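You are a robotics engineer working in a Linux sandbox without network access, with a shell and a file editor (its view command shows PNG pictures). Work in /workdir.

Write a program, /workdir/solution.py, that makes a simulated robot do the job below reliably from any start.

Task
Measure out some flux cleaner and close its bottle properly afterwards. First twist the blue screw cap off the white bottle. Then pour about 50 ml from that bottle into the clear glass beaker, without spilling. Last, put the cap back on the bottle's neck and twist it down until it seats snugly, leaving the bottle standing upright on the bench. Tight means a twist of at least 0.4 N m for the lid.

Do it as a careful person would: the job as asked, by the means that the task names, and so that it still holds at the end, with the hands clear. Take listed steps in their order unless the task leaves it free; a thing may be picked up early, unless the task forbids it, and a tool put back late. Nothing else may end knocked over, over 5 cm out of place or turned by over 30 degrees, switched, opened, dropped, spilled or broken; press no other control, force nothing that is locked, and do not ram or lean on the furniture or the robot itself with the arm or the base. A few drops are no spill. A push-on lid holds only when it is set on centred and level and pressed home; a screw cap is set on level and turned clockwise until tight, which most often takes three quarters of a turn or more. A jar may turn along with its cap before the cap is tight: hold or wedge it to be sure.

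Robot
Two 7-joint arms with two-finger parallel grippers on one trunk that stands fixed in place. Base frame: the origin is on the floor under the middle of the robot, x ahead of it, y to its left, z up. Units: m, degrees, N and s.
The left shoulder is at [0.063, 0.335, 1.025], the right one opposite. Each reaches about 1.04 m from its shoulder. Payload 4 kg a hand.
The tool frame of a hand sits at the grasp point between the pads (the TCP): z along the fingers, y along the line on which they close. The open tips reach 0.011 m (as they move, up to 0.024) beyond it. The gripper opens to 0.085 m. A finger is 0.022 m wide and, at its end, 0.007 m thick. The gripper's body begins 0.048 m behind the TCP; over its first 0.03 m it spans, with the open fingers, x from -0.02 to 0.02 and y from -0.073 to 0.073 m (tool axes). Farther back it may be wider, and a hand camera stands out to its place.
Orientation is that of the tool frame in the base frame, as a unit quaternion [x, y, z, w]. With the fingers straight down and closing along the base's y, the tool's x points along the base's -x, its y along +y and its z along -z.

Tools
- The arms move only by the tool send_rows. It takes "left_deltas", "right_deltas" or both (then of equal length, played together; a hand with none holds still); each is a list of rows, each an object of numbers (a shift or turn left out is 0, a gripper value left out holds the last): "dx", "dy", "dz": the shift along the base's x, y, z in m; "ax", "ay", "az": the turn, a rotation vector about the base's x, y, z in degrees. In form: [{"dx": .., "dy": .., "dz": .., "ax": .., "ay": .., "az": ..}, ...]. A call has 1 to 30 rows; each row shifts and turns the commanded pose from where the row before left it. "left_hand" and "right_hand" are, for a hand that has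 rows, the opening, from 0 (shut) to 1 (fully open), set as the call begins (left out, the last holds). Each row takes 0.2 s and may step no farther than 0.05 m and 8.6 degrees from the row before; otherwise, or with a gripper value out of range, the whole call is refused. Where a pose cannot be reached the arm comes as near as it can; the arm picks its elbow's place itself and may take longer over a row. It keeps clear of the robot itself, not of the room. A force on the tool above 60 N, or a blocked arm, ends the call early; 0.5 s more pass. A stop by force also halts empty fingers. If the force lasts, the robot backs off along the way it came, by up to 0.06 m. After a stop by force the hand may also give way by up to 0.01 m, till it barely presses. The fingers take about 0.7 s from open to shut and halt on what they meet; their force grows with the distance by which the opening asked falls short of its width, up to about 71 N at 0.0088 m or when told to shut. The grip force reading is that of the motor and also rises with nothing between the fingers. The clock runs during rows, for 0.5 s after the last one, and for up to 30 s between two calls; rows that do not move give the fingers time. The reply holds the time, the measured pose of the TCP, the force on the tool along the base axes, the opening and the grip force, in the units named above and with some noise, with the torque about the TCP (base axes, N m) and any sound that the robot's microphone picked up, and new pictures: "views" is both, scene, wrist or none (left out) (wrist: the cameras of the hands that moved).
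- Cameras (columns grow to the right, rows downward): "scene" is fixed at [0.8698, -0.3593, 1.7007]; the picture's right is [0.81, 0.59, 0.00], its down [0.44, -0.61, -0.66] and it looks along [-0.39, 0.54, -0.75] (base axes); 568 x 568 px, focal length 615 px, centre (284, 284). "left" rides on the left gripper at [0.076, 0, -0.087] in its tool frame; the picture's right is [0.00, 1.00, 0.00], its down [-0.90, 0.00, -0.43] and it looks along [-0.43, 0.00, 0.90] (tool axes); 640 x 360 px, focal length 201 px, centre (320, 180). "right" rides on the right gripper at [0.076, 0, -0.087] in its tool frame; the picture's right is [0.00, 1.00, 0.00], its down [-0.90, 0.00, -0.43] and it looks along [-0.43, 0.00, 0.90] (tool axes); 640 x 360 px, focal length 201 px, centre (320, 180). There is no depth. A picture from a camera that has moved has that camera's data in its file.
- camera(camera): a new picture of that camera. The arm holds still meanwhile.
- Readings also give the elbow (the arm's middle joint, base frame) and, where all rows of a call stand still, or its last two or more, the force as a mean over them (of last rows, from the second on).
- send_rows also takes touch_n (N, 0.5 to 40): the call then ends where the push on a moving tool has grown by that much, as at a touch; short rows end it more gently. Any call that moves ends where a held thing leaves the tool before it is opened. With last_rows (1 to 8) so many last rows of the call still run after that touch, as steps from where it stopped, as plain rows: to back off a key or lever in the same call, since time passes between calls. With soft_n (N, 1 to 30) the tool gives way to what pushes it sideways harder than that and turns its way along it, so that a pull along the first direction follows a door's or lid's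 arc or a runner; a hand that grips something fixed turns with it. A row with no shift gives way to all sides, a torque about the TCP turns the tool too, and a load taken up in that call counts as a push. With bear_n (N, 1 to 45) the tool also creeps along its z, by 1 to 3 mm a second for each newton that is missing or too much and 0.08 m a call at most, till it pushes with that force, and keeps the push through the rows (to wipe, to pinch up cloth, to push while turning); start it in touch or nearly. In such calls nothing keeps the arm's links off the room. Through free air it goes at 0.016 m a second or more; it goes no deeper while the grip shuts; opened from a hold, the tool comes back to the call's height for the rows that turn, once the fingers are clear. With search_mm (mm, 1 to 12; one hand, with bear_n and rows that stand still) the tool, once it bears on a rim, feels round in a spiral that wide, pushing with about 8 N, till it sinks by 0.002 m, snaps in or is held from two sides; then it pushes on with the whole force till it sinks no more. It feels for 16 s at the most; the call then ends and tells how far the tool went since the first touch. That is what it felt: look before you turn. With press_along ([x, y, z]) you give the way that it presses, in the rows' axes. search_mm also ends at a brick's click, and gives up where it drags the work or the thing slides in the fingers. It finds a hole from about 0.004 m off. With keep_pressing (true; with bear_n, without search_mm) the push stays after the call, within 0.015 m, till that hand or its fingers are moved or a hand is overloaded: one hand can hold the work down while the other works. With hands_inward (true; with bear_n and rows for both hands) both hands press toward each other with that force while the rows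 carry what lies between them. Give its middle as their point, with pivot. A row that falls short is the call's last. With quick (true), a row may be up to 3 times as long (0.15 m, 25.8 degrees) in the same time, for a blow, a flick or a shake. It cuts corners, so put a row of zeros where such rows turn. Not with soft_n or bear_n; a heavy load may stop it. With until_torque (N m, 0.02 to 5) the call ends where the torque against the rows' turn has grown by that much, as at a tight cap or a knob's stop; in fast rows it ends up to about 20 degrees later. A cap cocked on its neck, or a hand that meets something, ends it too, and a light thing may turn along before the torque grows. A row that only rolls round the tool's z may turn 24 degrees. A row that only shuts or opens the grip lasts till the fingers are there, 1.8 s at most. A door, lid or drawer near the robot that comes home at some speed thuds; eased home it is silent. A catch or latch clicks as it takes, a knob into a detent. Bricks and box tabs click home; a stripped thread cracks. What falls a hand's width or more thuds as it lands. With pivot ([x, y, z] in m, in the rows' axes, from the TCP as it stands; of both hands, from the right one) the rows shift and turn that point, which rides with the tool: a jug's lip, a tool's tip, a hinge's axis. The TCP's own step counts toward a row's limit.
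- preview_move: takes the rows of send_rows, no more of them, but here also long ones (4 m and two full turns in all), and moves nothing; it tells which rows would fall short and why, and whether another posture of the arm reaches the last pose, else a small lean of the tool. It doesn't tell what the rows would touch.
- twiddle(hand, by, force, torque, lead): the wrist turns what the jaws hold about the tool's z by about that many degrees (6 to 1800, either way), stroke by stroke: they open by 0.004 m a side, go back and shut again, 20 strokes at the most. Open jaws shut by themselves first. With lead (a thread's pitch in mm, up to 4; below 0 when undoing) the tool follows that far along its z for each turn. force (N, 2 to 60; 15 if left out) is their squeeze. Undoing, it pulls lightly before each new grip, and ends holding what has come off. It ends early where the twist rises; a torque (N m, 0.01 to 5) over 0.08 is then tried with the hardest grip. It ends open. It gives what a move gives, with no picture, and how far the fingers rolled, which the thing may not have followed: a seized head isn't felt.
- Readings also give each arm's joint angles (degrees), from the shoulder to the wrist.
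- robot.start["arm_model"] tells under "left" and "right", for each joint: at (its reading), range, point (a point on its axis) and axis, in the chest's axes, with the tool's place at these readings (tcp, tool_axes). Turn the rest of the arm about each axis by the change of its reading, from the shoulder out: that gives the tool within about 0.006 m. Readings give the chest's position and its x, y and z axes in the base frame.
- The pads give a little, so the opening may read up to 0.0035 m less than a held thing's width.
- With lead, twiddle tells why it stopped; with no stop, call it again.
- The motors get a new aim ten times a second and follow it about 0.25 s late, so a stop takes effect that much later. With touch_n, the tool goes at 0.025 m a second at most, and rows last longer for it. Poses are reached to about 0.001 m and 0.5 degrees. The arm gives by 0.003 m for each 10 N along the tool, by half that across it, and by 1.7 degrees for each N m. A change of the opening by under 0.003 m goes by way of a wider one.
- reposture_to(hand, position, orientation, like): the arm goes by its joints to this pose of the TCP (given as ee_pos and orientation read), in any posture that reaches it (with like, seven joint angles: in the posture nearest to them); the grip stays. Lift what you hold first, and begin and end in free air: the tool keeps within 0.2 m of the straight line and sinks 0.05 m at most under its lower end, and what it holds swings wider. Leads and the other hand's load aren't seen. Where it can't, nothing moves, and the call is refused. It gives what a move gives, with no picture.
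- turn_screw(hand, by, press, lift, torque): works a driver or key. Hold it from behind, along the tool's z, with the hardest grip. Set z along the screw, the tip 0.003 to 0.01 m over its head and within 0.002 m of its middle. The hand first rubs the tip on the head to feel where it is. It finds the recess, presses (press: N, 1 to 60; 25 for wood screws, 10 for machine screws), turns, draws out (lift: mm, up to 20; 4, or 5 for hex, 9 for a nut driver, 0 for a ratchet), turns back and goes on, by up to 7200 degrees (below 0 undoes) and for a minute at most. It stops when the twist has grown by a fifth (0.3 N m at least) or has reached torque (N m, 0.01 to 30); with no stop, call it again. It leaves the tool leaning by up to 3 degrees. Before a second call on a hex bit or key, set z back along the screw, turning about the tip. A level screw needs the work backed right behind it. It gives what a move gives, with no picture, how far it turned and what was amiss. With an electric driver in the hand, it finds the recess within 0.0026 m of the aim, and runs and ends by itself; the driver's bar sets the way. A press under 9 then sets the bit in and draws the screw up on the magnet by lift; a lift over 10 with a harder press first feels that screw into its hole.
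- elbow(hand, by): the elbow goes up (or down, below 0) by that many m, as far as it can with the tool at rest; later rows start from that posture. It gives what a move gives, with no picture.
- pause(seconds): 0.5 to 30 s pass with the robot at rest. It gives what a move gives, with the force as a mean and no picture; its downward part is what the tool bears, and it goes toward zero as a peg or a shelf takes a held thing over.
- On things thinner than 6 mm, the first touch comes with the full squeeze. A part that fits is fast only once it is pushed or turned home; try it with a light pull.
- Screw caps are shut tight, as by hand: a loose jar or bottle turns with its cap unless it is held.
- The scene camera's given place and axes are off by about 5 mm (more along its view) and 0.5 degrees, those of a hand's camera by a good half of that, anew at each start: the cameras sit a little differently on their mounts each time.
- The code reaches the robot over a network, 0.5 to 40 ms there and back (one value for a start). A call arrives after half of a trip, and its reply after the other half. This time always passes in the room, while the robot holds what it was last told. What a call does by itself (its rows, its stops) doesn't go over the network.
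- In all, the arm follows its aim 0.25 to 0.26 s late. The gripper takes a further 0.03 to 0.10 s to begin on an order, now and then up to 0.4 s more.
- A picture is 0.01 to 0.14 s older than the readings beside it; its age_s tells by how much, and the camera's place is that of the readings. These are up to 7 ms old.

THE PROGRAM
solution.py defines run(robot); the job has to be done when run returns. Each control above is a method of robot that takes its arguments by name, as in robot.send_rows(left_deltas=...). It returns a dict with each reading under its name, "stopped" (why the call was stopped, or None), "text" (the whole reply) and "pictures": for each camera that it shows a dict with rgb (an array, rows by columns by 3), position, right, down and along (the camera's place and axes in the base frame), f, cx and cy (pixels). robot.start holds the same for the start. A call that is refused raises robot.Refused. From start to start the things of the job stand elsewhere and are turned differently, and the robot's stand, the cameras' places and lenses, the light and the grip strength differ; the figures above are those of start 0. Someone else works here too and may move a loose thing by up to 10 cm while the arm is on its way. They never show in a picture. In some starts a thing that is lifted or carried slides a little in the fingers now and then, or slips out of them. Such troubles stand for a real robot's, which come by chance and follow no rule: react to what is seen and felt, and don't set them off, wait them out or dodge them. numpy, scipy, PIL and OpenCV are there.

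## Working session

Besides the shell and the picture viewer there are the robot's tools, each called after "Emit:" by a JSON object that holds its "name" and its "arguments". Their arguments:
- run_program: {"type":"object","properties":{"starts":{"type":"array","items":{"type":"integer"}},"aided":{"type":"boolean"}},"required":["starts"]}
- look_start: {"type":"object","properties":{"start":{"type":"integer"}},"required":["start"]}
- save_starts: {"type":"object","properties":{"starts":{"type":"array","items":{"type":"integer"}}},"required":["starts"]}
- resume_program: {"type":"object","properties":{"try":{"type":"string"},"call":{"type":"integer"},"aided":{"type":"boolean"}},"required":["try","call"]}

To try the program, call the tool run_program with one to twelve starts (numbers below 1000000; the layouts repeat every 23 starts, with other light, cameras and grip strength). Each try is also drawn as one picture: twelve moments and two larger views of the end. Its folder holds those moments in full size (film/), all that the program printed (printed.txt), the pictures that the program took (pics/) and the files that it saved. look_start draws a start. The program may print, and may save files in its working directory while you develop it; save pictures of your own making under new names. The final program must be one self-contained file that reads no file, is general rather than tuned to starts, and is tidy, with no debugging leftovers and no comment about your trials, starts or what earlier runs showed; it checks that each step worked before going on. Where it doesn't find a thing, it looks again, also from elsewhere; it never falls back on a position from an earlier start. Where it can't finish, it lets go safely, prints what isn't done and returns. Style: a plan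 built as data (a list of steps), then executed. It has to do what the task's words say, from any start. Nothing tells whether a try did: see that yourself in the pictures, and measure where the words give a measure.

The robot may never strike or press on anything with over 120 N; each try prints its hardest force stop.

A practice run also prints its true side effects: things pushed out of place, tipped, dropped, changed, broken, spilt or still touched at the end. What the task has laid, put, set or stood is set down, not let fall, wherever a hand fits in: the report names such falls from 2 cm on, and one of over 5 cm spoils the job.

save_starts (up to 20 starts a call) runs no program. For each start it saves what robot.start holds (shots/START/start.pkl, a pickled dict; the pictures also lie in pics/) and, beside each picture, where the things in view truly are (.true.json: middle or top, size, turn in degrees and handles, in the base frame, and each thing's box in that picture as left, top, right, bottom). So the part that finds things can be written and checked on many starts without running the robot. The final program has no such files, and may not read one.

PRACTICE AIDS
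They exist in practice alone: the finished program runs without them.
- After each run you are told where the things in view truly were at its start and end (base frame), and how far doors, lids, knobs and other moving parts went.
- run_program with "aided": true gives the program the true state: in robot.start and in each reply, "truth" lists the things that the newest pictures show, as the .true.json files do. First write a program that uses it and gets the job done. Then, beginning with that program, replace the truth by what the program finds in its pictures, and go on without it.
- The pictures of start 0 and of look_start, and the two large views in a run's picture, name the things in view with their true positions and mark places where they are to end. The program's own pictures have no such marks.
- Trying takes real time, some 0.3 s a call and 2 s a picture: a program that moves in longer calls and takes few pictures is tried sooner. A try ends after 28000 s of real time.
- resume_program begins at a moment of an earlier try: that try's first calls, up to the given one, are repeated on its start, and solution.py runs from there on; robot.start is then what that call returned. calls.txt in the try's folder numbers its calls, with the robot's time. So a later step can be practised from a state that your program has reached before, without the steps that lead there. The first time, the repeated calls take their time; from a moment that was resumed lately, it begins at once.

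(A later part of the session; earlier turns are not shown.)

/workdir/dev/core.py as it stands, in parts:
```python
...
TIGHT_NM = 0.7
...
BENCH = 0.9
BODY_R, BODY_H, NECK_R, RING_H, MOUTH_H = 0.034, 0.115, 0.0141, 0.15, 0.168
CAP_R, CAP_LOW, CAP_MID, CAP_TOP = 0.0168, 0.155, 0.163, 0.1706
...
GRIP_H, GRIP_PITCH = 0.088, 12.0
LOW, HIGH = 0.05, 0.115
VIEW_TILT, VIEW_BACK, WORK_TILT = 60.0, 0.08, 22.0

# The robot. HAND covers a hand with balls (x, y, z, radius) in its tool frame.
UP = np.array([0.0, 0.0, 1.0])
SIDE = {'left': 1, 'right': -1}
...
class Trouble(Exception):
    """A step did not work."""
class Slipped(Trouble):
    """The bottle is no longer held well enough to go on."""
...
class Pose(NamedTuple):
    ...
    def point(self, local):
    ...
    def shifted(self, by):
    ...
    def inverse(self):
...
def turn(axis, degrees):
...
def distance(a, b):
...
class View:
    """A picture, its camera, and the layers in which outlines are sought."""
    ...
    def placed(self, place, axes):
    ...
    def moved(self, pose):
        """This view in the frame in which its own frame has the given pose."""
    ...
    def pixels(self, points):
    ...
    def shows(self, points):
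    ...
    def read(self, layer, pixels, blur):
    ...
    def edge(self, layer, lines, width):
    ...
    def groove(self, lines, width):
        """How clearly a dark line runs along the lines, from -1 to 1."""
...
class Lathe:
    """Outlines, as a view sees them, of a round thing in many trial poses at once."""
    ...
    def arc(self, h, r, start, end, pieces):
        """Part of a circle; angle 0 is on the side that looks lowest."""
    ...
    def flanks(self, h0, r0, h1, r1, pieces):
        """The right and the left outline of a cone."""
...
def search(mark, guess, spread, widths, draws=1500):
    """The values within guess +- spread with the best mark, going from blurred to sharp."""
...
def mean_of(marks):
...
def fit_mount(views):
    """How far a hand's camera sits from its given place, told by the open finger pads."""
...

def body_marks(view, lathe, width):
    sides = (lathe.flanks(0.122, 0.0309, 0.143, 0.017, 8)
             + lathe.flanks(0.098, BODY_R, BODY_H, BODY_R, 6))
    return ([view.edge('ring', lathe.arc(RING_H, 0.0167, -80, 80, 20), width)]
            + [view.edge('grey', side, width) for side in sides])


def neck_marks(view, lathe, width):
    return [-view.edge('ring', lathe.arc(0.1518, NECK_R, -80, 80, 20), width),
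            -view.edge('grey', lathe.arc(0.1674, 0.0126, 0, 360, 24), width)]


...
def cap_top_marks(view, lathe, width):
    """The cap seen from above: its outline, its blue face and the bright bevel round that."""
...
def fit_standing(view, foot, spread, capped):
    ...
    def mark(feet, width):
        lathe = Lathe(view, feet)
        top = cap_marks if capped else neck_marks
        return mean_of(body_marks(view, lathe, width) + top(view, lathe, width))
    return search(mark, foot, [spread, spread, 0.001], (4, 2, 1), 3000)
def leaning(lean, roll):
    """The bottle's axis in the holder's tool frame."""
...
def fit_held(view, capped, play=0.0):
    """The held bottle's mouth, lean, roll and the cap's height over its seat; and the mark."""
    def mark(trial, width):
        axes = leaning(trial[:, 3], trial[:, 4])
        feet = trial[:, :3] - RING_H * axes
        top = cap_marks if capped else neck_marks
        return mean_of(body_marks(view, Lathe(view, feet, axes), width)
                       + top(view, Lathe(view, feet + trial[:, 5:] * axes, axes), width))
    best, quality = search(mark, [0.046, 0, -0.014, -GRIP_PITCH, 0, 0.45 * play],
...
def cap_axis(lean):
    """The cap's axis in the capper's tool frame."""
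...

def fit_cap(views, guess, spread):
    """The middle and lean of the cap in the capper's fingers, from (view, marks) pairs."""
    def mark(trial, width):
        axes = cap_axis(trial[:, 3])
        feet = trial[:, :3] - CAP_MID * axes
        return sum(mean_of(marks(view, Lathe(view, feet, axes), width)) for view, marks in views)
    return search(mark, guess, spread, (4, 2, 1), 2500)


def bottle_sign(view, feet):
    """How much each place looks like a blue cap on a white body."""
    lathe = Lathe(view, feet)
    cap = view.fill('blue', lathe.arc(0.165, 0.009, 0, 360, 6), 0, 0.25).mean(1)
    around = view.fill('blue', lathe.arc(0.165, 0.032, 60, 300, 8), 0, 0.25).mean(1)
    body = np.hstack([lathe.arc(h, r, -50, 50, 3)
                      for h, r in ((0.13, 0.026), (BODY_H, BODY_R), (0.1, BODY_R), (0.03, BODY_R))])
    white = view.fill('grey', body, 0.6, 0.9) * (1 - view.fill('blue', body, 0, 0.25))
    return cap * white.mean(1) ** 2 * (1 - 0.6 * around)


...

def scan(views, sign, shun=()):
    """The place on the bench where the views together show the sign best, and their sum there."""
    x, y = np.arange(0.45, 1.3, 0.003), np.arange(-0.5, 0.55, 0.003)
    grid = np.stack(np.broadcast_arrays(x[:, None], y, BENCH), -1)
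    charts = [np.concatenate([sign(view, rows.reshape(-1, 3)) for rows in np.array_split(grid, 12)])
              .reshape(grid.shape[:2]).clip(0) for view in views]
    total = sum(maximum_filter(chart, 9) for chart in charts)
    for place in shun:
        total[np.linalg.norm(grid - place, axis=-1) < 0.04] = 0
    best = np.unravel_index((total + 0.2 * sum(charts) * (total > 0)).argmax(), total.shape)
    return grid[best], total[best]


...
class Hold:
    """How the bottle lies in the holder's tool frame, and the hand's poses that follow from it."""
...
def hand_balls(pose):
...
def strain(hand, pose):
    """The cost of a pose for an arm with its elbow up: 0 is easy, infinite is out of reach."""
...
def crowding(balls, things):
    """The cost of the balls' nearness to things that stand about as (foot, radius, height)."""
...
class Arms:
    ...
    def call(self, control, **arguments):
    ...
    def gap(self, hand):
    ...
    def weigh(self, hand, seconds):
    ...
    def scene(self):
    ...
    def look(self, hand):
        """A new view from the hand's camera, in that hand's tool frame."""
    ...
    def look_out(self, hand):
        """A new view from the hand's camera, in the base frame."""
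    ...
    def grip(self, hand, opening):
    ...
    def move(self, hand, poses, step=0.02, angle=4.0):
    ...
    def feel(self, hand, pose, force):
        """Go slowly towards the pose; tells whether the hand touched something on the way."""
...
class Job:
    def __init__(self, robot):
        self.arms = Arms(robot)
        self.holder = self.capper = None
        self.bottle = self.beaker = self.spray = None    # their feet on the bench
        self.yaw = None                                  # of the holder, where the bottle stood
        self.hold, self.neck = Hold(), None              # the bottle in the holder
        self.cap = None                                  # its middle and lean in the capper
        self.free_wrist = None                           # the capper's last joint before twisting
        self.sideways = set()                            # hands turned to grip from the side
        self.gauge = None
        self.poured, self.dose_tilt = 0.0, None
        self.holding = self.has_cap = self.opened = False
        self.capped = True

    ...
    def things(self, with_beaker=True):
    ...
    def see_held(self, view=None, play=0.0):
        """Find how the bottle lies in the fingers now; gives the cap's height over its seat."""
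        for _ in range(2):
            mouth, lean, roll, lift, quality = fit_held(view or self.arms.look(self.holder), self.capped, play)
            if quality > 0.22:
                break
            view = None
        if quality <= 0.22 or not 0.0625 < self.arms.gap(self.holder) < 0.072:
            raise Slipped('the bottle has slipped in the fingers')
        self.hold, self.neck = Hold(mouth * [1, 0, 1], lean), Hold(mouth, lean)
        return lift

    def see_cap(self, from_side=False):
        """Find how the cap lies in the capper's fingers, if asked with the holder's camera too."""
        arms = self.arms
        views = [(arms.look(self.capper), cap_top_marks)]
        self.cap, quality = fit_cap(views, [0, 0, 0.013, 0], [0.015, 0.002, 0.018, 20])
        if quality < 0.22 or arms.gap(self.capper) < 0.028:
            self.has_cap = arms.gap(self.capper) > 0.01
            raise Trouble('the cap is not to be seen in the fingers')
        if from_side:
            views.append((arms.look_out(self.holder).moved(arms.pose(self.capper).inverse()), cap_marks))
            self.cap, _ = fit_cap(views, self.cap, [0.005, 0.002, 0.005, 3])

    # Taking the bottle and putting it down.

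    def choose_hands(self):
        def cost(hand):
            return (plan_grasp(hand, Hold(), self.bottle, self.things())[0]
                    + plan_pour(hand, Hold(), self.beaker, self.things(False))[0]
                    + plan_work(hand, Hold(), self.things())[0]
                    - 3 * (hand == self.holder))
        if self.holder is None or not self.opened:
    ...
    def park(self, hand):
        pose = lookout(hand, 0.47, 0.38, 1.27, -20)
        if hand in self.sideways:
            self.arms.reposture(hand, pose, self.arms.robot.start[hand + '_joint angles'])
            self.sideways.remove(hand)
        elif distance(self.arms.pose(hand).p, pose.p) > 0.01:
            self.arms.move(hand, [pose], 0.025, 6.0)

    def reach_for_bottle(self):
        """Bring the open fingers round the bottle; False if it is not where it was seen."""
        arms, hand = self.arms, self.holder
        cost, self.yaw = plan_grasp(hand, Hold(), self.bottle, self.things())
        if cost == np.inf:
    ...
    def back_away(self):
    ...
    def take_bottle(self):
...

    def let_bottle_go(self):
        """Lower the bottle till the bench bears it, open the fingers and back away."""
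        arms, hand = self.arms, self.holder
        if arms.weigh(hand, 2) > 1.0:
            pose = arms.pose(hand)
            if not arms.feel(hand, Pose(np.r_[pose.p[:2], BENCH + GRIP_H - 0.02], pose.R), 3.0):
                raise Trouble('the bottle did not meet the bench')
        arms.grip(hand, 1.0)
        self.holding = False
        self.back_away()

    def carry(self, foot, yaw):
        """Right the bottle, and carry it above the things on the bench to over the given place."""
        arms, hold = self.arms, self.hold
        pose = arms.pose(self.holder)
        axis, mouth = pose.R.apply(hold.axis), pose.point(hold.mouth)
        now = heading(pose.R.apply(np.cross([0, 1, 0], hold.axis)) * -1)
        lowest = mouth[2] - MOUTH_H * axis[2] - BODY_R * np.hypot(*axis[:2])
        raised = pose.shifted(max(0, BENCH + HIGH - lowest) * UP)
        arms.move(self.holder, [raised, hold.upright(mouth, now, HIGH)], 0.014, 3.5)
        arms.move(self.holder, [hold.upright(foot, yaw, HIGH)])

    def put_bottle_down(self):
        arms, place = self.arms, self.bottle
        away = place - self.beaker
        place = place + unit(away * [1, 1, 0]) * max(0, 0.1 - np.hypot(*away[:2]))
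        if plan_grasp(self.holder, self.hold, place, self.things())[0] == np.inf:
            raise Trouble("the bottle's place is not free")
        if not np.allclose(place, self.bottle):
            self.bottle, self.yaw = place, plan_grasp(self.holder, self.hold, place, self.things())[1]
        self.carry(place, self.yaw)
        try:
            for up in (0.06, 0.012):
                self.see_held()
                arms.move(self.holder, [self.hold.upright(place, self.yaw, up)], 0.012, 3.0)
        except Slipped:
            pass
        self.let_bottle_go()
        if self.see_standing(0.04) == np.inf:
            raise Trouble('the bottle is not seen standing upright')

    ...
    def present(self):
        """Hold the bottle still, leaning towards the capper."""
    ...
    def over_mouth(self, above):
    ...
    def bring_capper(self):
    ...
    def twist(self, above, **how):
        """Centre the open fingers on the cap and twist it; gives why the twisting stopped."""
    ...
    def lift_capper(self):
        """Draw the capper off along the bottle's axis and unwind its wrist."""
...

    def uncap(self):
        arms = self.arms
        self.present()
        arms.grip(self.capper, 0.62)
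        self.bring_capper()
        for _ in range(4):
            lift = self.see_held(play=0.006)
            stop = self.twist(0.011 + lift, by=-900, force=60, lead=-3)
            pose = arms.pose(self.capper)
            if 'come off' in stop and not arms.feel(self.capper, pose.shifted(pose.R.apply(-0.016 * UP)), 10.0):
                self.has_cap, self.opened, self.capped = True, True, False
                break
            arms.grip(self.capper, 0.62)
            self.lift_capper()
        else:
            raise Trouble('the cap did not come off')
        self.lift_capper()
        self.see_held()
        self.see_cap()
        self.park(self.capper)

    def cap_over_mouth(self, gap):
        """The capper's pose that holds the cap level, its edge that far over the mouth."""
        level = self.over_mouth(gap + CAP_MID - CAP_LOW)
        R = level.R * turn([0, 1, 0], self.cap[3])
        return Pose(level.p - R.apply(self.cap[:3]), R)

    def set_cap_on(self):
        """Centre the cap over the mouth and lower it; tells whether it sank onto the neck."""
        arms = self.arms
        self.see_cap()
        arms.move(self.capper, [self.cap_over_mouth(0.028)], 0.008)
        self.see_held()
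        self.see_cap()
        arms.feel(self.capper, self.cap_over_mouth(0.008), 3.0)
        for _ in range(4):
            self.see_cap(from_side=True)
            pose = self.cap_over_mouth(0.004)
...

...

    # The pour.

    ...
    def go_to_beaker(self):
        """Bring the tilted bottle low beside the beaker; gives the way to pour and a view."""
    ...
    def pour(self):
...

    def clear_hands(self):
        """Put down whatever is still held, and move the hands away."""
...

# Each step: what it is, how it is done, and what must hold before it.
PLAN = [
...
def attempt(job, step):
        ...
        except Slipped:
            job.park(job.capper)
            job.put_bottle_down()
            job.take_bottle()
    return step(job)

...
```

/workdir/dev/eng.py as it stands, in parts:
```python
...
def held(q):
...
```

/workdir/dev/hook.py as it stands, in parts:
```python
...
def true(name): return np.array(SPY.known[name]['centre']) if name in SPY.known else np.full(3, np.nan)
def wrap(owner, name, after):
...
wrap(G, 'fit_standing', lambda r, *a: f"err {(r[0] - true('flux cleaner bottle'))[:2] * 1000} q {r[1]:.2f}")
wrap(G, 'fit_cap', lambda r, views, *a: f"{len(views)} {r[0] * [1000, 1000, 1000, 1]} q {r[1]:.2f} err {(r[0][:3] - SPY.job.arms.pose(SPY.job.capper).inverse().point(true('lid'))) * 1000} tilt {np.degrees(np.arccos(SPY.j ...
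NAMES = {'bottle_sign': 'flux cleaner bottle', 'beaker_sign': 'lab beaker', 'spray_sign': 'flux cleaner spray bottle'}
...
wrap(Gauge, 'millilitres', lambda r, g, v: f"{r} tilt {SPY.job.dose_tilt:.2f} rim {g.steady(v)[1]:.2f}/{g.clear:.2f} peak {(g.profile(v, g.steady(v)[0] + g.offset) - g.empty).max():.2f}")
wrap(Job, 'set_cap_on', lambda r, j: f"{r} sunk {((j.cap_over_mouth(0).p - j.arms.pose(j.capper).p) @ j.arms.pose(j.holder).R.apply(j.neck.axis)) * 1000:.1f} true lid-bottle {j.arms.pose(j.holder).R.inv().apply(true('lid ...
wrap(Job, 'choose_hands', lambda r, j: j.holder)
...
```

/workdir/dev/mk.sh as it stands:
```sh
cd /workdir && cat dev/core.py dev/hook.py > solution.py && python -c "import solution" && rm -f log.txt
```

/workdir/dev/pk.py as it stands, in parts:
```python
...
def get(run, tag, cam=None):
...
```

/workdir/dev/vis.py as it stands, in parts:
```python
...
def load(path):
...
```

```bash
cd /workdir && cat dev/pk.py; ls runs/010_start2/*.pkl | sed -n 10,32p
```

```text
import pickle, glob, sys, numpy as np, cv2
def get(run, tag, cam=None):
    out=[]
    for f in sorted(glob.glob(f'runs/{run}/p*_{tag}.pkl')):
        d=pickle.load(open(f,'rb'))
        for c,p in d['pics'].items():
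            if cam in (None,c) or (cam=='H' and c==d['H']) or (cam=='C' and c not in (d['H'],'scene')):
                p=dict(p); p['cam']=c; p['d']=d; p['f_']=f; out.append(p)
    return out
def mont(ps, cols, w=440, f='dev/v.png', box=None):
    ims=[]
    for p in ps:
        im=p['rgb'] if box is None else p['rgb'][box[1]:box[3],box[0]:box[2]]
        s=w/im.shape[1]; im=cv2.resize(im,None,fx=s,fy=s,interpolation=cv2.INTER_AREA if s<1 else cv2.INTER_CUBIC)
        cv2.putText(im,p['f_'][9:-4].replace('start',''),(3,14),0,0.5,(255,255,0),1); ims.append(im)
    h=min(i.shape[0] for i in ims); ims=[i[:h,:w] for i in ims]
    while len(ims)%cols: ims.append(np.zeros_like(ims[0]))
    cv2.imwrite(f,np.vstack([np.hstack(ims[i:i+cols]) for i in range(0,len(ims),cols)])[...,::-1])
runs/010_start2/p030_check_hold-see_held.pkl
runs/010_start2/p034_uncap-see_held.pkl
runs/010_start2/p043_uncap-see_held.pkl
runs/010_start2/p045_uncap-see_cap.pkl
runs/010_start2/p051_pour-go_to_beaker.pkl
runs/010_start2/p054_go_to_beaker-view_beaker.pkl
runs/010_start2/p058_dose-see_held.pkl
runs/010_start2/p066_pour-view_beaker.pkl
runs/010_start2/p069_dose-see_held.pkl
runs/010_start2/p077_pour-view_beaker.pkl
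runs/010_start2/p082_check_hold-see_held.pkl
runs/010_start2/p085_set_cap_on-see_cap.pkl
runs/010_start2/p088_set_cap_on-see_held.pkl
runs/010_start2/p090_set_cap_on-see_cap.pkl
runs/010_start2/p093_set_cap_on-see_cap.pkl
runs/010_start2/p095_set_cap_on-see_cap.pkl
runs/010_start2/p098_set_cap_on-see_cap.pkl
runs/010_start2/p100_set_cap_on-see_cap.pkl
runs/010_start2/p103_set_cap_on-see_cap.pkl
runs/010_start2/p105_set_cap_on-see_cap.pkl
runs/010_start2/p108_set_cap_on-see_cap.pkl
runs/010_start2/p110_set_cap_on-see_cap.pkl
runs/010_start2/p116_set_cap_on-see_cap.pkl
```

```bash
cd /workdir && cat > dev/show.py <<'E'
import sys; sys.path.insert(0,'dev')
from pk import *
import core
from core import *
def tview(p):
    d=p['d']; v=View(p); return v.placed(*d['mounts'][p['cam']])
def tpose(p,h=None):
    d=p['d']; h=h or p['cam']; return Pose(np.array(d['now'][h+'_ee_pos']), Rotation.from_quat(d['now'][h+'_orientation']))
def truth(p,name):
    t=next((t for t in p['d']['truth'] or [] if t['name']==name),None); return t
def draw(p, v, lines, s=3, col=(255,0,0), im=None):
    if im is None: im=cv2.resize(np.ascontiguousarray(p['rgb']),None,fx=s,fy=s,interpolation=cv2.INTER_CUBIC)
    for l in lines:
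        for q in v.pixels(l.reshape(-1,3)): cv2.circle(im,tuple(int(round((c+0.5)*s-0.5)) for c in q),1,col,-1)
    return im
E
python - <<'E'
import sys; sys.path.insert(0,'dev')
from show import *
ps=get('010_start4','*','H')
sel=[p for p in ps if any(k in p['f_'] for k in ('p046','p057','p080','p091'))]
ims=[]
for p in sel:
    v=tview(p); m,lean,roll,lift,q=fit_held(v,False); a=leaning(lean,roll); L=Lathe(v,(m-MOUTH_H*a)[None],a[None])
    lines=[*L.flanks(0.122,0.0309,0.143,0.017,8),*L.flanks(0.098,BODY_R,BODY_H,BODY_R,6),L.arc(RING_H,0.0167,-80,80,20),L.arc(0.1518,NECK_R,-80,80,20),L.arc(0.1674,0.0126,0,360,24)]
    im=draw(p,v,lines,2); ims.append(im[0:720,300:980]); print(p['f_'],m,lean,q, truth(p,'flux cleaner bottle'))
cv2.imwrite('dev/v.png',np.vstack([np.hstack(ims[:2]),np.hstack(ims[2:])])[...,::-1])
E
```

```text
runs/010_start4/p046_uncap-see_held.pkl [ 0.07152558  0.00022824 -0.02276084] -13.704013484525305 0.4409751 {'name': 'flux cleaner bottle', 'centre': [0.708, 0.287, 1.06], 'size': [0.068, 0.068, 0.168], 'yaw': 18.0, 'tilt': 22, 'foot_top_z': [0.964, 1.155]}
runs/010_start4/p057_go_to_beaker-view_beaker.pkl [ 6.62247551e-02  5.81438771e-05 -2.86764685e-02] -12.771624129588984 0.2796309 {'name': 'flux cleaner bottle', 'centre': [0.626, -0.062, 1.02], 'size': [0.068, 0.068, 0.168], 'yaw': 9.0, 'tilt': 60, 'foot_top_z': [0.937, 1.104]}
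runs/010_start4/p080_pour-view_beaker.pkl [ 0.06562621  0.00043146 -0.0284386 ] -18.20403309222687 0.32506406 {'name': 'flux cleaner bottle', 'centre': [0.63, -0.056, 1.022], 'size': [0.068, 0.068, 0.168], 'yaw': 9.0, 'tilt': 60, 'foot_top_z': [0.938, 1.105]}
runs/010_start4/p091_set_cap_on-see_held.pkl [ 0.06674049  0.00026126 -0.0292977 ] -12.111651305828829 0.28062642 {'name': 'flux cleaner bottle', 'centre': [0.707, 0.284, 1.061], 'size': [0.068, 0.068, 0.168], 'yaw': 18.0, 'tilt': 22, 'foot_top_z': [0.966, 1.157]}
```

View /workdir/dev/v.png

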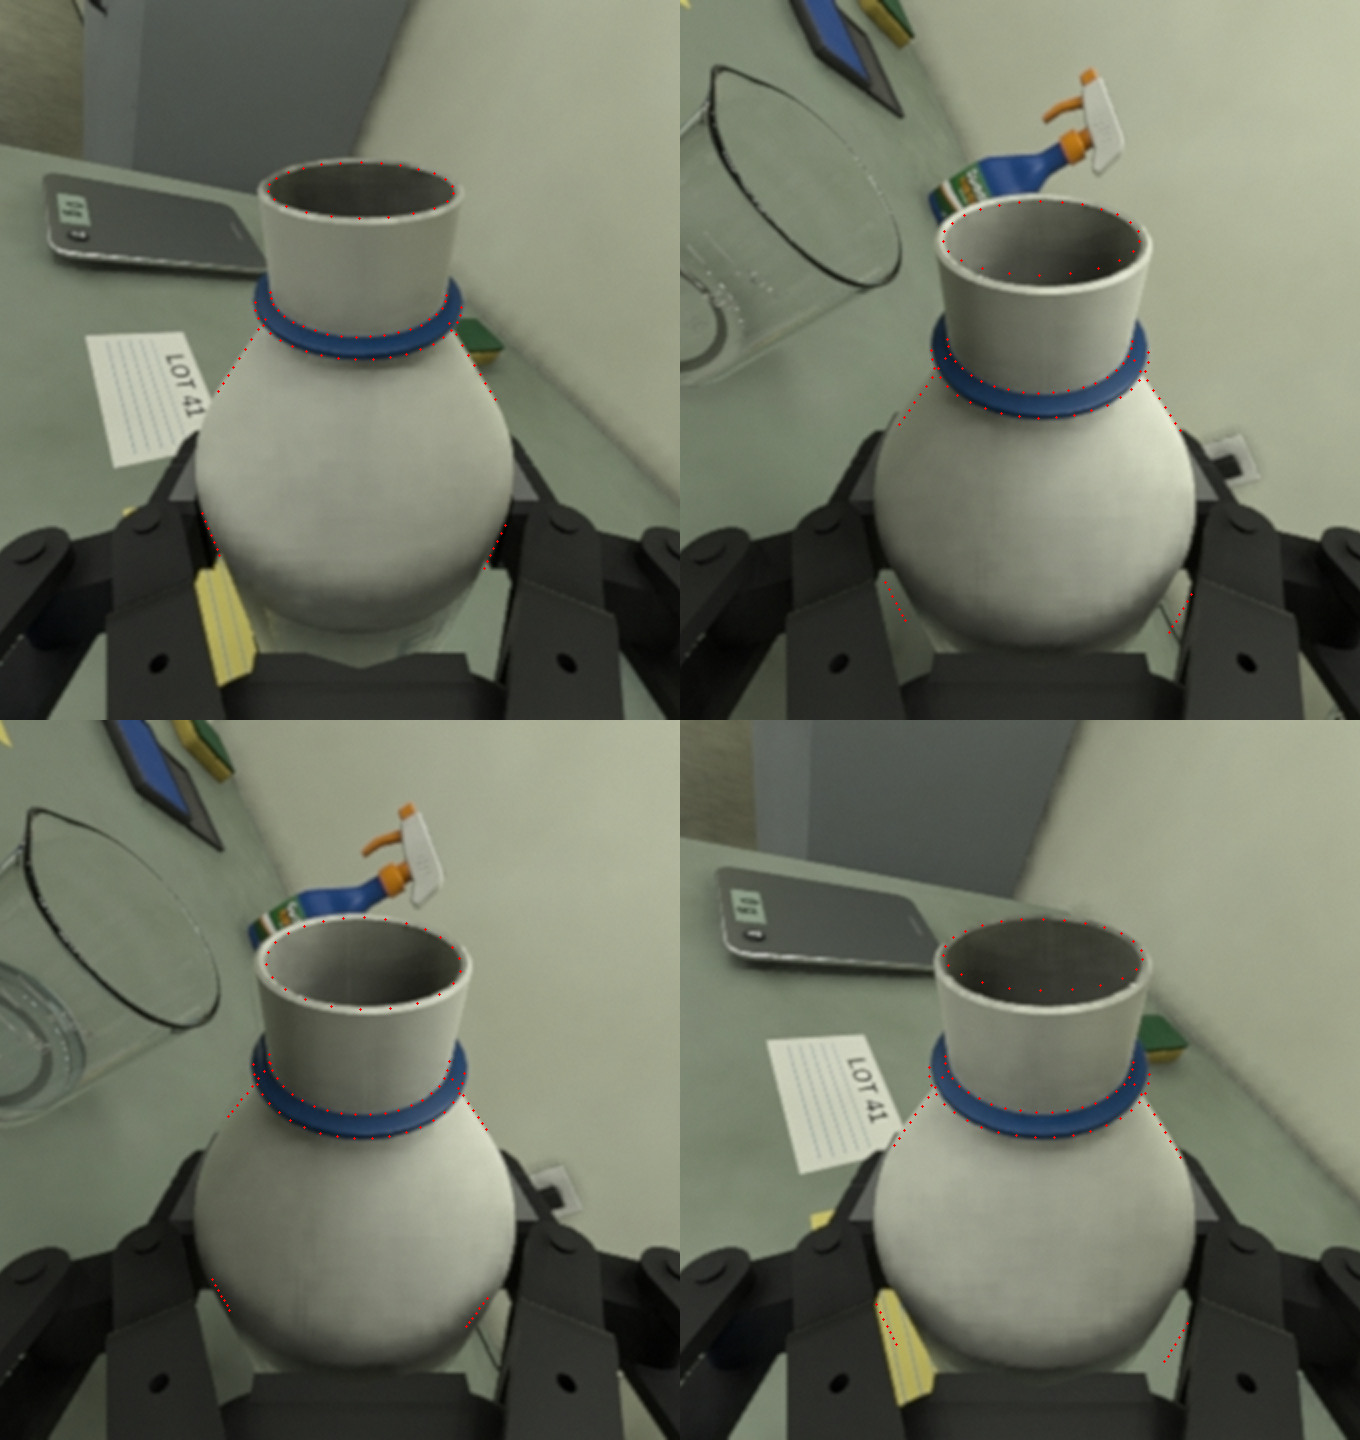

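```bash
cd /workdir && cat > dev/ds.py <<'E'
import sys,os; sys.path.insert(0,'dev')
from show import *
CAP8={'gripped':1,'work':1,'hover':1,'away':0,'near':0,'view0':0,'view1':0,'view2':0,'view3':0,'pour0':0,'pour1':0,'pour2':0,'shut':1}
def held_set(runs):
    out=[]
    for run in runs:
        if run.startswith('008'):
            ps=get(run,'*'); H=next((p['d']['H'] for p in ps if p['d'].get('H')),None)
            if not H: continue
            first=[p for p in ps if p['cam']==H and ('_.pkl' in p['f_'] or 'survey' in p['f_'])]
            vs=[View(p).moved(tpose(p).inverse()) for p in first]
            sh,q=fit_mount([v.placed(vs[-1].place,vs[-1].axes) for v in vs]); mount=(vs[-1].place+sh,vs[-1].axes)
            sel=[(p,CAP8[p['d']['tag']]) for p in ps if p['cam']==H and p['d']['tag'] in CAP8]
        else:
            sel=[(p,p['d']['capped']) for p in get(run,'*','H') if any(k in p['f_'] for k in ('see_held','go_to_beaker.','view_beaker.'))]
        for p,capped in sel:
            t=truth(p,'flux cleaner bottle')
            if t is None: continue
            m=mount if run.startswith('008') else p['d']['mounts'][p['cam']]
            out.append(dict(f=p['f_'],pic={k:p[k] for k in ('rgb','position','right','down','along','f','cx','cy')},mount=m,capped=bool(capped),centre=tpose(p).inverse().point(np.array(t['centre']))))
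    return out
if __name__=='__main__':
    runs=sorted(r for r in os.listdir('runs') if r[:3] in sys.argv[1:])
    D=held_set(runs); pickle.dump(D,open('dev/held.pkl','wb')); print(len(D))
E
python dev/ds.py 008 010
cat > dev/t20.py <<'E'
import sys; sys.path.insert(0,'dev')
from show import *
from multiprocessing import Pool
D=pickle.load(open('dev/held.pkl','rb'))
def one(d):
    v=View(d['pic']).placed(*d['mount']); m,lean,roll,lift,q=core.fit_held(v,d['capped'])
    a=m-d['centre']; tl=np.degrees(np.arctan2(a[2],a[0]))
    return m*1000,lean,tl,np.linalg.norm(a)*1000-84,q
if __name__=='__main__':
    cv2.setNumThreads(1)
    with Pool(2) as P: R=P.map(one,D)
    for capped in (0,1):
        E=np.array([(r[1]-r[2],r[3],r[4]) for r,d in zip(R,D) if d['capped']==capped])
        print('capped',capped,len(E),'lean err med',np.median(E[:,0]).round(2),'p90',np.percentile(abs(E[:,0]),90).round(2),'len',np.median(E[:,1]).round(2),'q',np.percentile(E[:,2],[0,5,50]).round(2))
    for r,d in zip(R,D):
        if abs(r[1]-r[2])>2 or abs(r[3])>2.5: print(d['f'][5:],d['capped'],r[0].round(1),'lean %.1f true %.1f len %.1f q %.2f'%r[1:])
E
time python dev/t20.py
```

```text
120
capped 0 80 lean err med 0.77 p90 18.52 len 0.17 q [0.06 0.08 0.43]
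capped 1 40 lean err med 0.35 p90 74.27 len 0.21 q [0.09 0.11 0.39]
008_start1/p020_work.pkl True [40.  -1.5 -9.9] lean 2.2 true -15.1 len 7.1 q 0.12
008_start1/p022_hover.pkl True [ 40.   -1.5 -14.1] lean -1.6 true -17.6 len 8.3 q 0.12
008_start1/p034_away.pkl False [40.6 -0.4 -5.9] lean 6.0 true -12.0 len 6.7 q 0.09
008_start1/p038_near.pkl False [ 76.2  -2.4 -28.2] lean -20.8 true -43.6 len 212.4 q 0.06
008_start1/p040_view0.pkl False [ 77.9  -1.5 -31.9] lean -29.8 true -77.3 len 225.7 q 0.08
008_start1/p044_pour0.pkl False [38.7 -1.2  1.9] lean -21.9 true -87.0 len 111.7 q 0.08
008_start1/p046_view1.pkl False [ 77.9  -1.5 -31.1] lean -29.3 true -77.4 len 224.6 q 0.08
008_start1/p050_pour1.pkl False [38.6 -2.9  3.4] lean -23.0 true -88.4 len 109.7 q 0.11
008_start1/p052_view2.pkl False [ 77.6  -1.1 -31.5] lean -29.5 true -77.0 len 225.6 q 0.09
008_start1/p056_pour2.pkl False [ 40.9   1.7 -20.3] lean -27.3 true -88.0 len 133.0 q 0.14
008_start1/p058_view3.pkl False [ 82.7  -0.2 -41.5] lean 0.9 true -77.1 len 235.7 q 0.09
008_start1/p071_shut.pkl True [ 56.1  -0.4 -16. ] lean -29.6 true -24.5 len 310.9 q 0.09
008_start10/p023_hover.pkl True [41.6 -2.7  9.8] lean 6.0 true -76.5 len 70.1 q 0.09
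008_start11/p023_hover.pkl True [40.6 -3.  12.4] lean 0.1 true -74.2 len 67.2 q 0.11
008_start16/p023_hover.pkl True [40.  -0.8 -6.7] lean -1.6 true -75.9 len 81.9 q 0.14
008_start2/p071_shut.pkl True [ 62.9  -0.1 -24.5] lean -22.5 true -16.3 len -6.0 q 0.18
008_start3/p023_hover.pkl True [44.4  2.7 12.9] lean -1.4 true -72.2 len 64.1 q 0.13
008_start5/p023_hover.pkl True [42.3  1.2 14.8] lean 2.6 true -72.7 len 62.9 q 0.13
008_start7/p071_shut.pkl True [ 63.8   0.5 -25.1] lean -12.5 true -8.5 len -1.4 q 0.18
008_start9/p023_hover.pkl True [40.   2.7 -2.4] lean 3.8 true -77.1 len 82.5 q 0.11
010_start4/p057_go_to_beaker-view_beaker.pkl False [ 66.2   0.1 -28.7] lean -12.8 true -17.5 len 0.6 q 0.28
010_start4/p061_dose-see_held.pkl False [ 66.2   0.  -28.7] lean -12.7 true -17.4 len 0.3 q 0.27
010_start4/p069_pour-view_beaker.pkl False [ 66.3   0.2 -28.8] lean -12.7 true -17.5 len 0.9 q 0.27
010_start4/p072_dose-see_held.pkl False [ 66.2   0.1 -28.7] lean -12.7 true -17.1 len -0.2 q 0.27
010_start4/p091_set_cap_on-see_held.pkl False [ 66.7   0.3 -29.3] lean -12.1 true -17.4 len 1.5 q 0.28
010_start4/p122_set_cap_on-see_held.pkl False [ 66.8   0.4 -29.3] lean -11.5 true -17.8 len 1.4 q 0.28
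010_start4/p143_set_cap_on-see_held.pkl False [ 66.8   0.4 -29.4] lean -11.5 true -17.4 len 1.9 q 0.28
010_start4/p164_set_cap_on-see_held.pkl False [ 66.8   0.4 -29.3] lean -11.4 true -17.4 len 1.7 q 0.28
real	0m14.425s
user	0m27.515s
sys	0m0.345s
```

```bash
cd /workdir && cat > dev/t21.py <<'E'
import sys; sys.path.insert(0,'dev')
from show import *
from multiprocessing import Pool
D=[d for d in pickle.load(open('dev/held.pkl','rb')) if np.linalg.norm(d['centre'])<0.03 and '008_start1/' not in d['f'] and not ('008' in d['f'] and 'shut' in d['f'])]
def body(view, lathe, width):
    sides = lathe.flanks(0.122, 0.0309, 0.143, 0.017, 8) + (lathe.arc(SH,SR,55,100,6), lathe.arc(SH,SR,-100,-55,6))
    return ([view.edge('ring', lathe.arc(RING_H, 0.0167, -80, 80, 20), width)] + [view.edge('grey', side, width) for side in sides])
def neck(view, lathe, width):
    return [-view.edge('ring', lathe.arc(0.1518, NECK_R, -80, 80, 20), width),
            -0.5*view.groove(lathe.arc(MH, MR, 0, 360, 32), 1.3*width)]
def fit(view, capped, play=0.0):
    def mark(trial, width):
        axes = leaning(trial[:, 3], trial[:, 4])
        feet = trial[:, :3] - RING_H * axes
        top = cap_marks if capped else NK
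        return mean_of(BD(view, Lathe(view, feet, axes), width) + top(view, Lathe(view, feet + trial[:, 5:] * axes, axes), width))
    best, quality = search(mark, [0.046, 0, -0.014, -GRIP_PITCH, 0, 0.45 * play], [0.024, 0.003, 0.028, 18, 1.5, 0.55 * play], (6, 3, 1.5), 4000)
    best, quality = search(mark, best, [0.0008, 0.0005, 0.0015, 10, 1, 0.2 * play], (1.5, 1), 2500)
    return best[:3] + (MOUTH_H - RING_H) * leaning(*best[3:5]), *best[3:], quality
def one(d):
    v=View(d['pic']).placed(*d['mount']); m,lean,roll,lift,q=fit(v,d['capped'])
    a=m-d['centre']; tl=np.degrees(np.arctan2(a[2],a[0]))
    return m*1000,lean,tl,np.linalg.norm(a)*1000-84,q
if __name__=='__main__':
    cv2.setNumThreads(1)
    SH,SR,MH,MR=0.116,0.0338,0.1678,0.0134
    for BD,NK in ((body_marks,neck_marks),(body,neck_marks),(body_marks,neck),(body,neck)):
        with Pool(2) as P: R=P.map(one,D)
        print(BD.__name__,NK.__name__)
        for capped in (0,1):
            E=np.array([(r[1]-r[2],r[3],r[4]) for r,d in zip(R,D) if d['capped']==capped])
            print('  capped',capped,len(E),'lean err',np.percentile(E[:,0],[0,10,50,90,100]).round(2),'len',np.median(E[:,1]).round(2),'q',np.percentile(E[:,2],[0,5,50]).round(2))
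E
time python dev/t21.py
```

```text
body_marks neck_marks
  capped 0 71 lean err [-1.11  0.21  0.68  1.5   1.94] len 0.09 q [0.29 0.32 0.44]
  capped 1 26 lean err [-0.01  0.12  0.34  0.78  1.15] len 0.14 q [0.34 0.35 0.4 ]
body neck_marks
  capped 0 71 lean err [-0.26  0.1   0.46  0.95  1.09] len 0.05 q [0.35 0.36 0.43]
  capped 1 26 lean err [-0.31 -0.22  0.03  0.29  0.49] len 0.1 q [0.34 0.34 0.42]
body_marks neck
  capped 0 71 lean err [-1.86 -1.3   0.46  1.1   1.49] len -0.31 q [0.33 0.33 0.42]
  capped 1 26 lean err [-0.01  0.12  0.34  0.78  1.15] len 0.14 q [0.34 0.35 0.4 ]
body neck
  capped 0 71 lean err [-3.81 -0.21  0.25  0.81  8.89] len -0.36 q [0.22 0.23 0.42]
  capped 1 26 lean err [-0.31 -0.22  0.03  0.29  0.49] len 0.1 q [0.34 0.34 0.42]
real	1m2.231s
user	1m56.649s
sys	0m0.921s
```

```bash
cd /workdir && cp dev/core.py dev/core1.py && python - <<'E'
s=open('dev/core.py').read()
def rep(a,b):
    global s
    assert s.count(a)==1,(s.count(a),a); s=s.replace(a,b)
def between(a,b,new):
    global s
    i=s.index(a); j=s.index(b,i); s=s[:i]+new+s[j:]

between("def body_marks(","def neck_marks(",'''def body_marks(view, lathe, width, near):
    """The blue ring under the neck, the shoulder, and the body's outline from near or far."""
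    if near:
        body = lathe.arc(0.116, 0.0338, 55, 100, 6), lathe.arc(0.116, 0.0338, -100, -55, 6)
    else:
        body = lathe.flanks(0.098, BODY_R, BODY_H, BODY_R, 6)
    sides = lathe.flanks(0.122, 0.0309, 0.143, 0.017, 8) + body
    return ([view.edge('ring', lathe.arc(RING_H, 0.0167, -80, 80, 20), width)]
            + [view.edge('grey', side, width) for side in sides])


''')
rep("mean_of(body_marks(view, lathe, width) + top(view, lathe, width))","mean_of(body_marks(view, lathe, width, False) + top(view, lathe, width))")
rep("mean_of(body_marks(view, Lathe(view, feet, axes), width)\n","mean_of(body_marks(view, Lathe(view, feet, axes), width, True)\n")
rep('''    best, quality = search(mark, [0.046, 0, -0.014, -GRIP_PITCH, 0, 0.45 * play],
                           [0.024, 0.003, 0.028, 18, 1.5, 0.55 * play], (6, 3, 1.5, 1), 4000)
''','''    rough, _ = search(mark, [0.046, 0, -0.014, -GRIP_PITCH, 0, 0.45 * play],
                      [0.024, 0.003, 0.028, 18, 1.5, 0.55 * play], (6, 3, 1.5), 4000)
    best, quality = search(mark, rough, [0.0008, 0.0005, 0.0015, 10, 1, 0.1 * play], (1.5, 1), 2500)
''')
between("def fit_cap(","def bottle_sign(",'''def fit_cap(view):
    """The middle and lean of the cap in the capper's fingers, and the mark of that fit."""
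    def mark(trial, width):
        axes = cap_axis(trial[:, 3])
        return mean_of(cap_top_marks(view, Lathe(view, trial[:, :3] - CAP_MID * axes, axes), width))
    return search(mark, [0, 0, 0.013, 0], [0.015, 0.002, 0.018, 20], (4, 2, 1), 4000)


''')
rep('''def scan(views''','''def bare_sign(view, feet):
    """How plain and empty the bench looks round each place."""
    lathe = Lathe(view, feet)
    rings = np.hstack([lathe.arc(0, r, 0, 360, 18) for r in (0.012, 0.03, 0.048, 0.066)])
    grey = view.read('grey', view.pixels(rings), 0.8)
    return np.exp(-np.ptp(grey, axis=1) / (0.25 * grey.mean(1) + 0.01)) * view.shows(rings).all(1)


def scan(views''')
between("    def see_cap(","    # Taking the bottle",'''    def see_cap(self):
        """Find how the cap lies in the capper's fingers."""
        view = self.arms.look(self.capper)
        cap, quality = fit_cap(view)
        if quality < 0.22 or self.arms.gap(self.capper) < 0.028:
            raise Slipped('the cap has slipped in the fingers')
        if self.cap_bias is None:
            # Fresh off the neck it lies centred and level, which tells the error in depth.
            ray = cap[:3] - view.place
            unmoved = abs(cap[0]) < 0.0045 and abs(cap[3]) < 4
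            self.cap_bias = np.r_[ray * cap[0] / ray[0], cap[3]] * unmoved
        self.cap = cap - self.cap_bias

''')
rep("        self.cap = None                                  # its middle and lean in the capper\n","        self.cap = self.cap_bias = None                  # its middle and lean in the capper\n")
between("    def let_bottle_go(","    def carry(",'''    def let_bottle_go(self):
        """Lower the bottle till the bench bears it, open the fingers and back away."""
        arms, hand = self.arms, self.holder
        for _ in range(4):
            pose = arms.pose(hand)
            if arms.gap(hand) < 0.01 or arms.weigh(hand, 2) < 1.0 and pose.p[2] < BENCH + MOUTH_H:
                break
            arms.feel(hand, Pose(np.r_[pose.p[:2], BENCH + GRIP_H - 0.02], pose.R), 3.0)
        else:
            raise Trouble('the bottle did not meet the bench')
        arms.grip(hand, 1.0)
        self.holding = False
        self.back_away()

''')
rep('''        arms, place = self.arms, self.bottle
        away''','''        arms, place = self.arms, self.bottle
        self.park(self.capper)
        away''')
between("    def uncap(","    def cap_over_mouth(",'''    def take_cap_off(self):
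        arms = self.arms
        arms.grip(self.capper, CAP_OPENING)
        self.bring_capper()
        for _ in range(4):
            lift = self.see_held(play=0.012)
            stop = self.twist(0.011 + lift, by=-900, force=60, lead=-3)
            pose = arms.pose(self.capper)
            if 'come off' in stop and not arms.feel(self.capper, pose.shifted(pose.R.apply(-0.016 * UP)), 10.0):
                self.has_cap, self.opened, self.capped, self.cap_bias = True, True, False, None
                self.lift_capper()
                self.see_held()
                return self.see_cap()
            arms.grip(self.capper, CAP_OPENING)
            self.lift_capper()
        raise Trouble('the cap did not come off')

    def uncap(self):
        if self.capped:
            self.present()
            self.take_cap_off()
        self.park(self.capper)

''')
between("    def set_cap_on(","    # The pour.",'''    def cap_sunk(self):
        """How far the cap's edge is below the mouth."""
        axis = self.arms.pose(self.holder).R.apply(self.neck.axis)
        return (self.cap_over_mouth(0).p - self.arms.pose(self.capper).p) @ axis

    def set_cap_on(self):
        """Centre the cap over the mouth, lower it onto the neck and let go of it."""
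        arms, hand = self.arms, self.capper
        for _ in range(4):
            self.see_cap()
            arms.move(hand, [self.cap_over_mouth(0.026)], 0.008)
            self.see_held()
            self.see_cap()
            arms.feel(hand, self.cap_over_mouth(0.006), 3.0)
            arms.feel(hand, self.cap_over_mouth(-0.014), 4.0)
            if self.cap_sunk() < 0.006:
                down = -arms.pose(self.holder).R.apply(self.neck.axis)
                arms.call('send_rows', **{hand + '_deltas': [{}] * 5}, bear_n=8, search_mm=5,
                          press_along=down.tolist())
            if self.cap_sunk() >= 0.006:
                arms.grip(hand, CAP_OPENING)
                self.has_cap, self.capped = False, True
                return
            self.lift_capper()
        raise Trouble('the cap did not go onto the neck')

    def tighten(self):
        """Twist the cap down; tells whether it has become tight on its seat."""
        for _ in range(2):
            lift = self.see_held(play=0.012)
            stop = self.twist(0.0135 + lift, by=900, force=30, lead=3, torque=TIGHT_NM)
            self.arms.grip(self.capper, CAP_OPENING)
            self.lift_capper()
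            if 'torque asked for' in stop and self.see_held(play=0.012) < 0.001:
                return True
        return False

    def recap(self):
        self.present()
        self.bring_capper()
        for tries_left in (2, 1, 0):
            if self.has_cap:
                self.set_cap_on()
            if self.tighten():
                return self.park(self.capper)
            if tries_left:
                self.take_cap_off()
        raise Trouble('the cap did not seat tightly')

''')
rep("VIEW_TILT, VIEW_BACK, WORK_TILT = 60.0, 0.08, 22.0\n","VIEW_TILT, VIEW_BACK, WORK_TILT = 60.0, 0.08, 22.0\nCAP_OPENING = 0.62\n")
rep('''        arms = self.arms
        way, view = self.go_to_beaker()
''','''        arms = self.arms
        self.park(self.capper)
        way, view = self.go_to_beaker()
''')
between("    def clear_hands(","# Each step:",'''    def lay_cap_down(self):
        """Set the cap down on a bare part of the bench."""
        arms, hand = self.arms, self.capper
        R = turn(UP, 20 * SIDE[hand]) * turn([0, 1, 0], -15) * Rotation.from_quat([0, 1, 0, 0])
        places = np.array([(x, SIDE[hand] * y, BENCH) for x in np.arange(0.66, 0.84, 0.01)
                           for y in np.arange(0.1, 0.5, 0.01)])
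        standing = self.things() + [(self.bottle, BODY_R, CAP_TOP)]
        free = [strain(hand, pose) + crowding([hand_balls(pose)], standing) < np.inf
                for pose in (Pose(place + 0.03 * UP, R) for place in places)]
        bare = bare_sign(arms.scene(), places) + bare_sign(arms.look_out(hand), places)
        low = Pose(places[np.argmax(bare * free)] + 0.015 * UP, R)
        arms.move(hand, [low.shifted(0.24 * UP), low.shifted(0.14 * UP)])
        arms.feel(hand, low, 3.0)
        if arms.pose(hand).p[2] < BENCH + 0.04:
            arms.grip(hand, 0.5)
            self.has_cap = False
        arms.move(hand, [low.shifted(0.24 * UP)])

    def clear_hands(self):
        """Put down whatever is still held, and move the hands away."""
        if self.holding:
            self.let_bottle_go()
        if self.has_cap:
            self.lay_cap_down()
        if self.capper:
            self.park(self.capper)

    def recover(self):
        """After a slip: see where the cap is, put the bottle down and grip it afresh."""
        if self.has_cap and self.arms.gap(self.capper) < 0.02:
            view = self.arms.look(self.holder)
            self.has_cap, self.capped = False, fit_held(view, True, 0.012)[-1] > fit_held(view, False)[-1]
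            self.arms.grip(self.capper, CAP_OPENING)
        self.put_bottle_down()
        self.take_bottle()


''')
rep('''            job.park(job.capper)
            job.put_bottle_down()
            job.take_bottle()
''','''            job.recover()
''')
rep('''        elif distance(self.arms.pose(hand).p, pose.p) > 0.01:
            self.arms.move(hand, [pose], 0.025, 6.0)
''','''        elif distance(self.arms.pose(hand).p, pose.p) > 0.01:
            if self.holding and distance(self.arms.pose(hand).p, self.over_mouth(0).p) < 0.045:
                if not self.has_cap:
                    self.arms.grip(hand, CAP_OPENING)
                self.lift_capper()
            self.arms.move(hand, [pose], 0.025, 6.0)
''')
rep("self.hold, self.neck = Hold(), None ","self.hold = self.neck = Hold()      ")
rep("mouth, lean, roll, lift, quality = fit_held","mouth, lean, _, lift, quality = fit_held")
open('dev/core.py','w').write(s)

h=open('dev/hook.py').read()
h=h.replace("""lambda r, views, *a: f"{len(views)} {r[0]""","""lambda r, *a: f"{r[0]""")
i=h.index("wrap(Job, 'set_cap_on'"); j=h.index("\n",i)
h=h[:i]+'''wrap(Job, 'cap_sunk', lambda r, j: f"{r * 1000:.1f} true lid-bottle {j.arms.pose(j.holder).R.inv().apply(true('lid') - true('flux cleaner bottle')) * 1000 - 79 * j.neck.axis}")
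wrap(Job, 'see_cap', lambda r, j: f"err {(j.cap[:3] - j.arms.pose(j.capper).inverse().point(true('lid'))) * 1000} lean {j.cap[3]:.1f}")'''+h[j:]
open('dev/hook.py','w').write(h)
E
sh dev/mk.sh
cat >> solution.py <<'E'
# search test: aim the cap off by 3.5 mm
_com = Job.cap_over_mouth
def com(s, gap):
    P = _com(s, gap); k = int(s.bottle[0] * 1000) % 4
    return P.shifted(P.R.apply([[0.0035, 0, 0], [-0.0035, 0, 0], [0.002, 0.0025, 0], [-0.002, -0.0025, 0]][k]))
Job.cap_over_mouth = com
E
```

```text
(no output)
```

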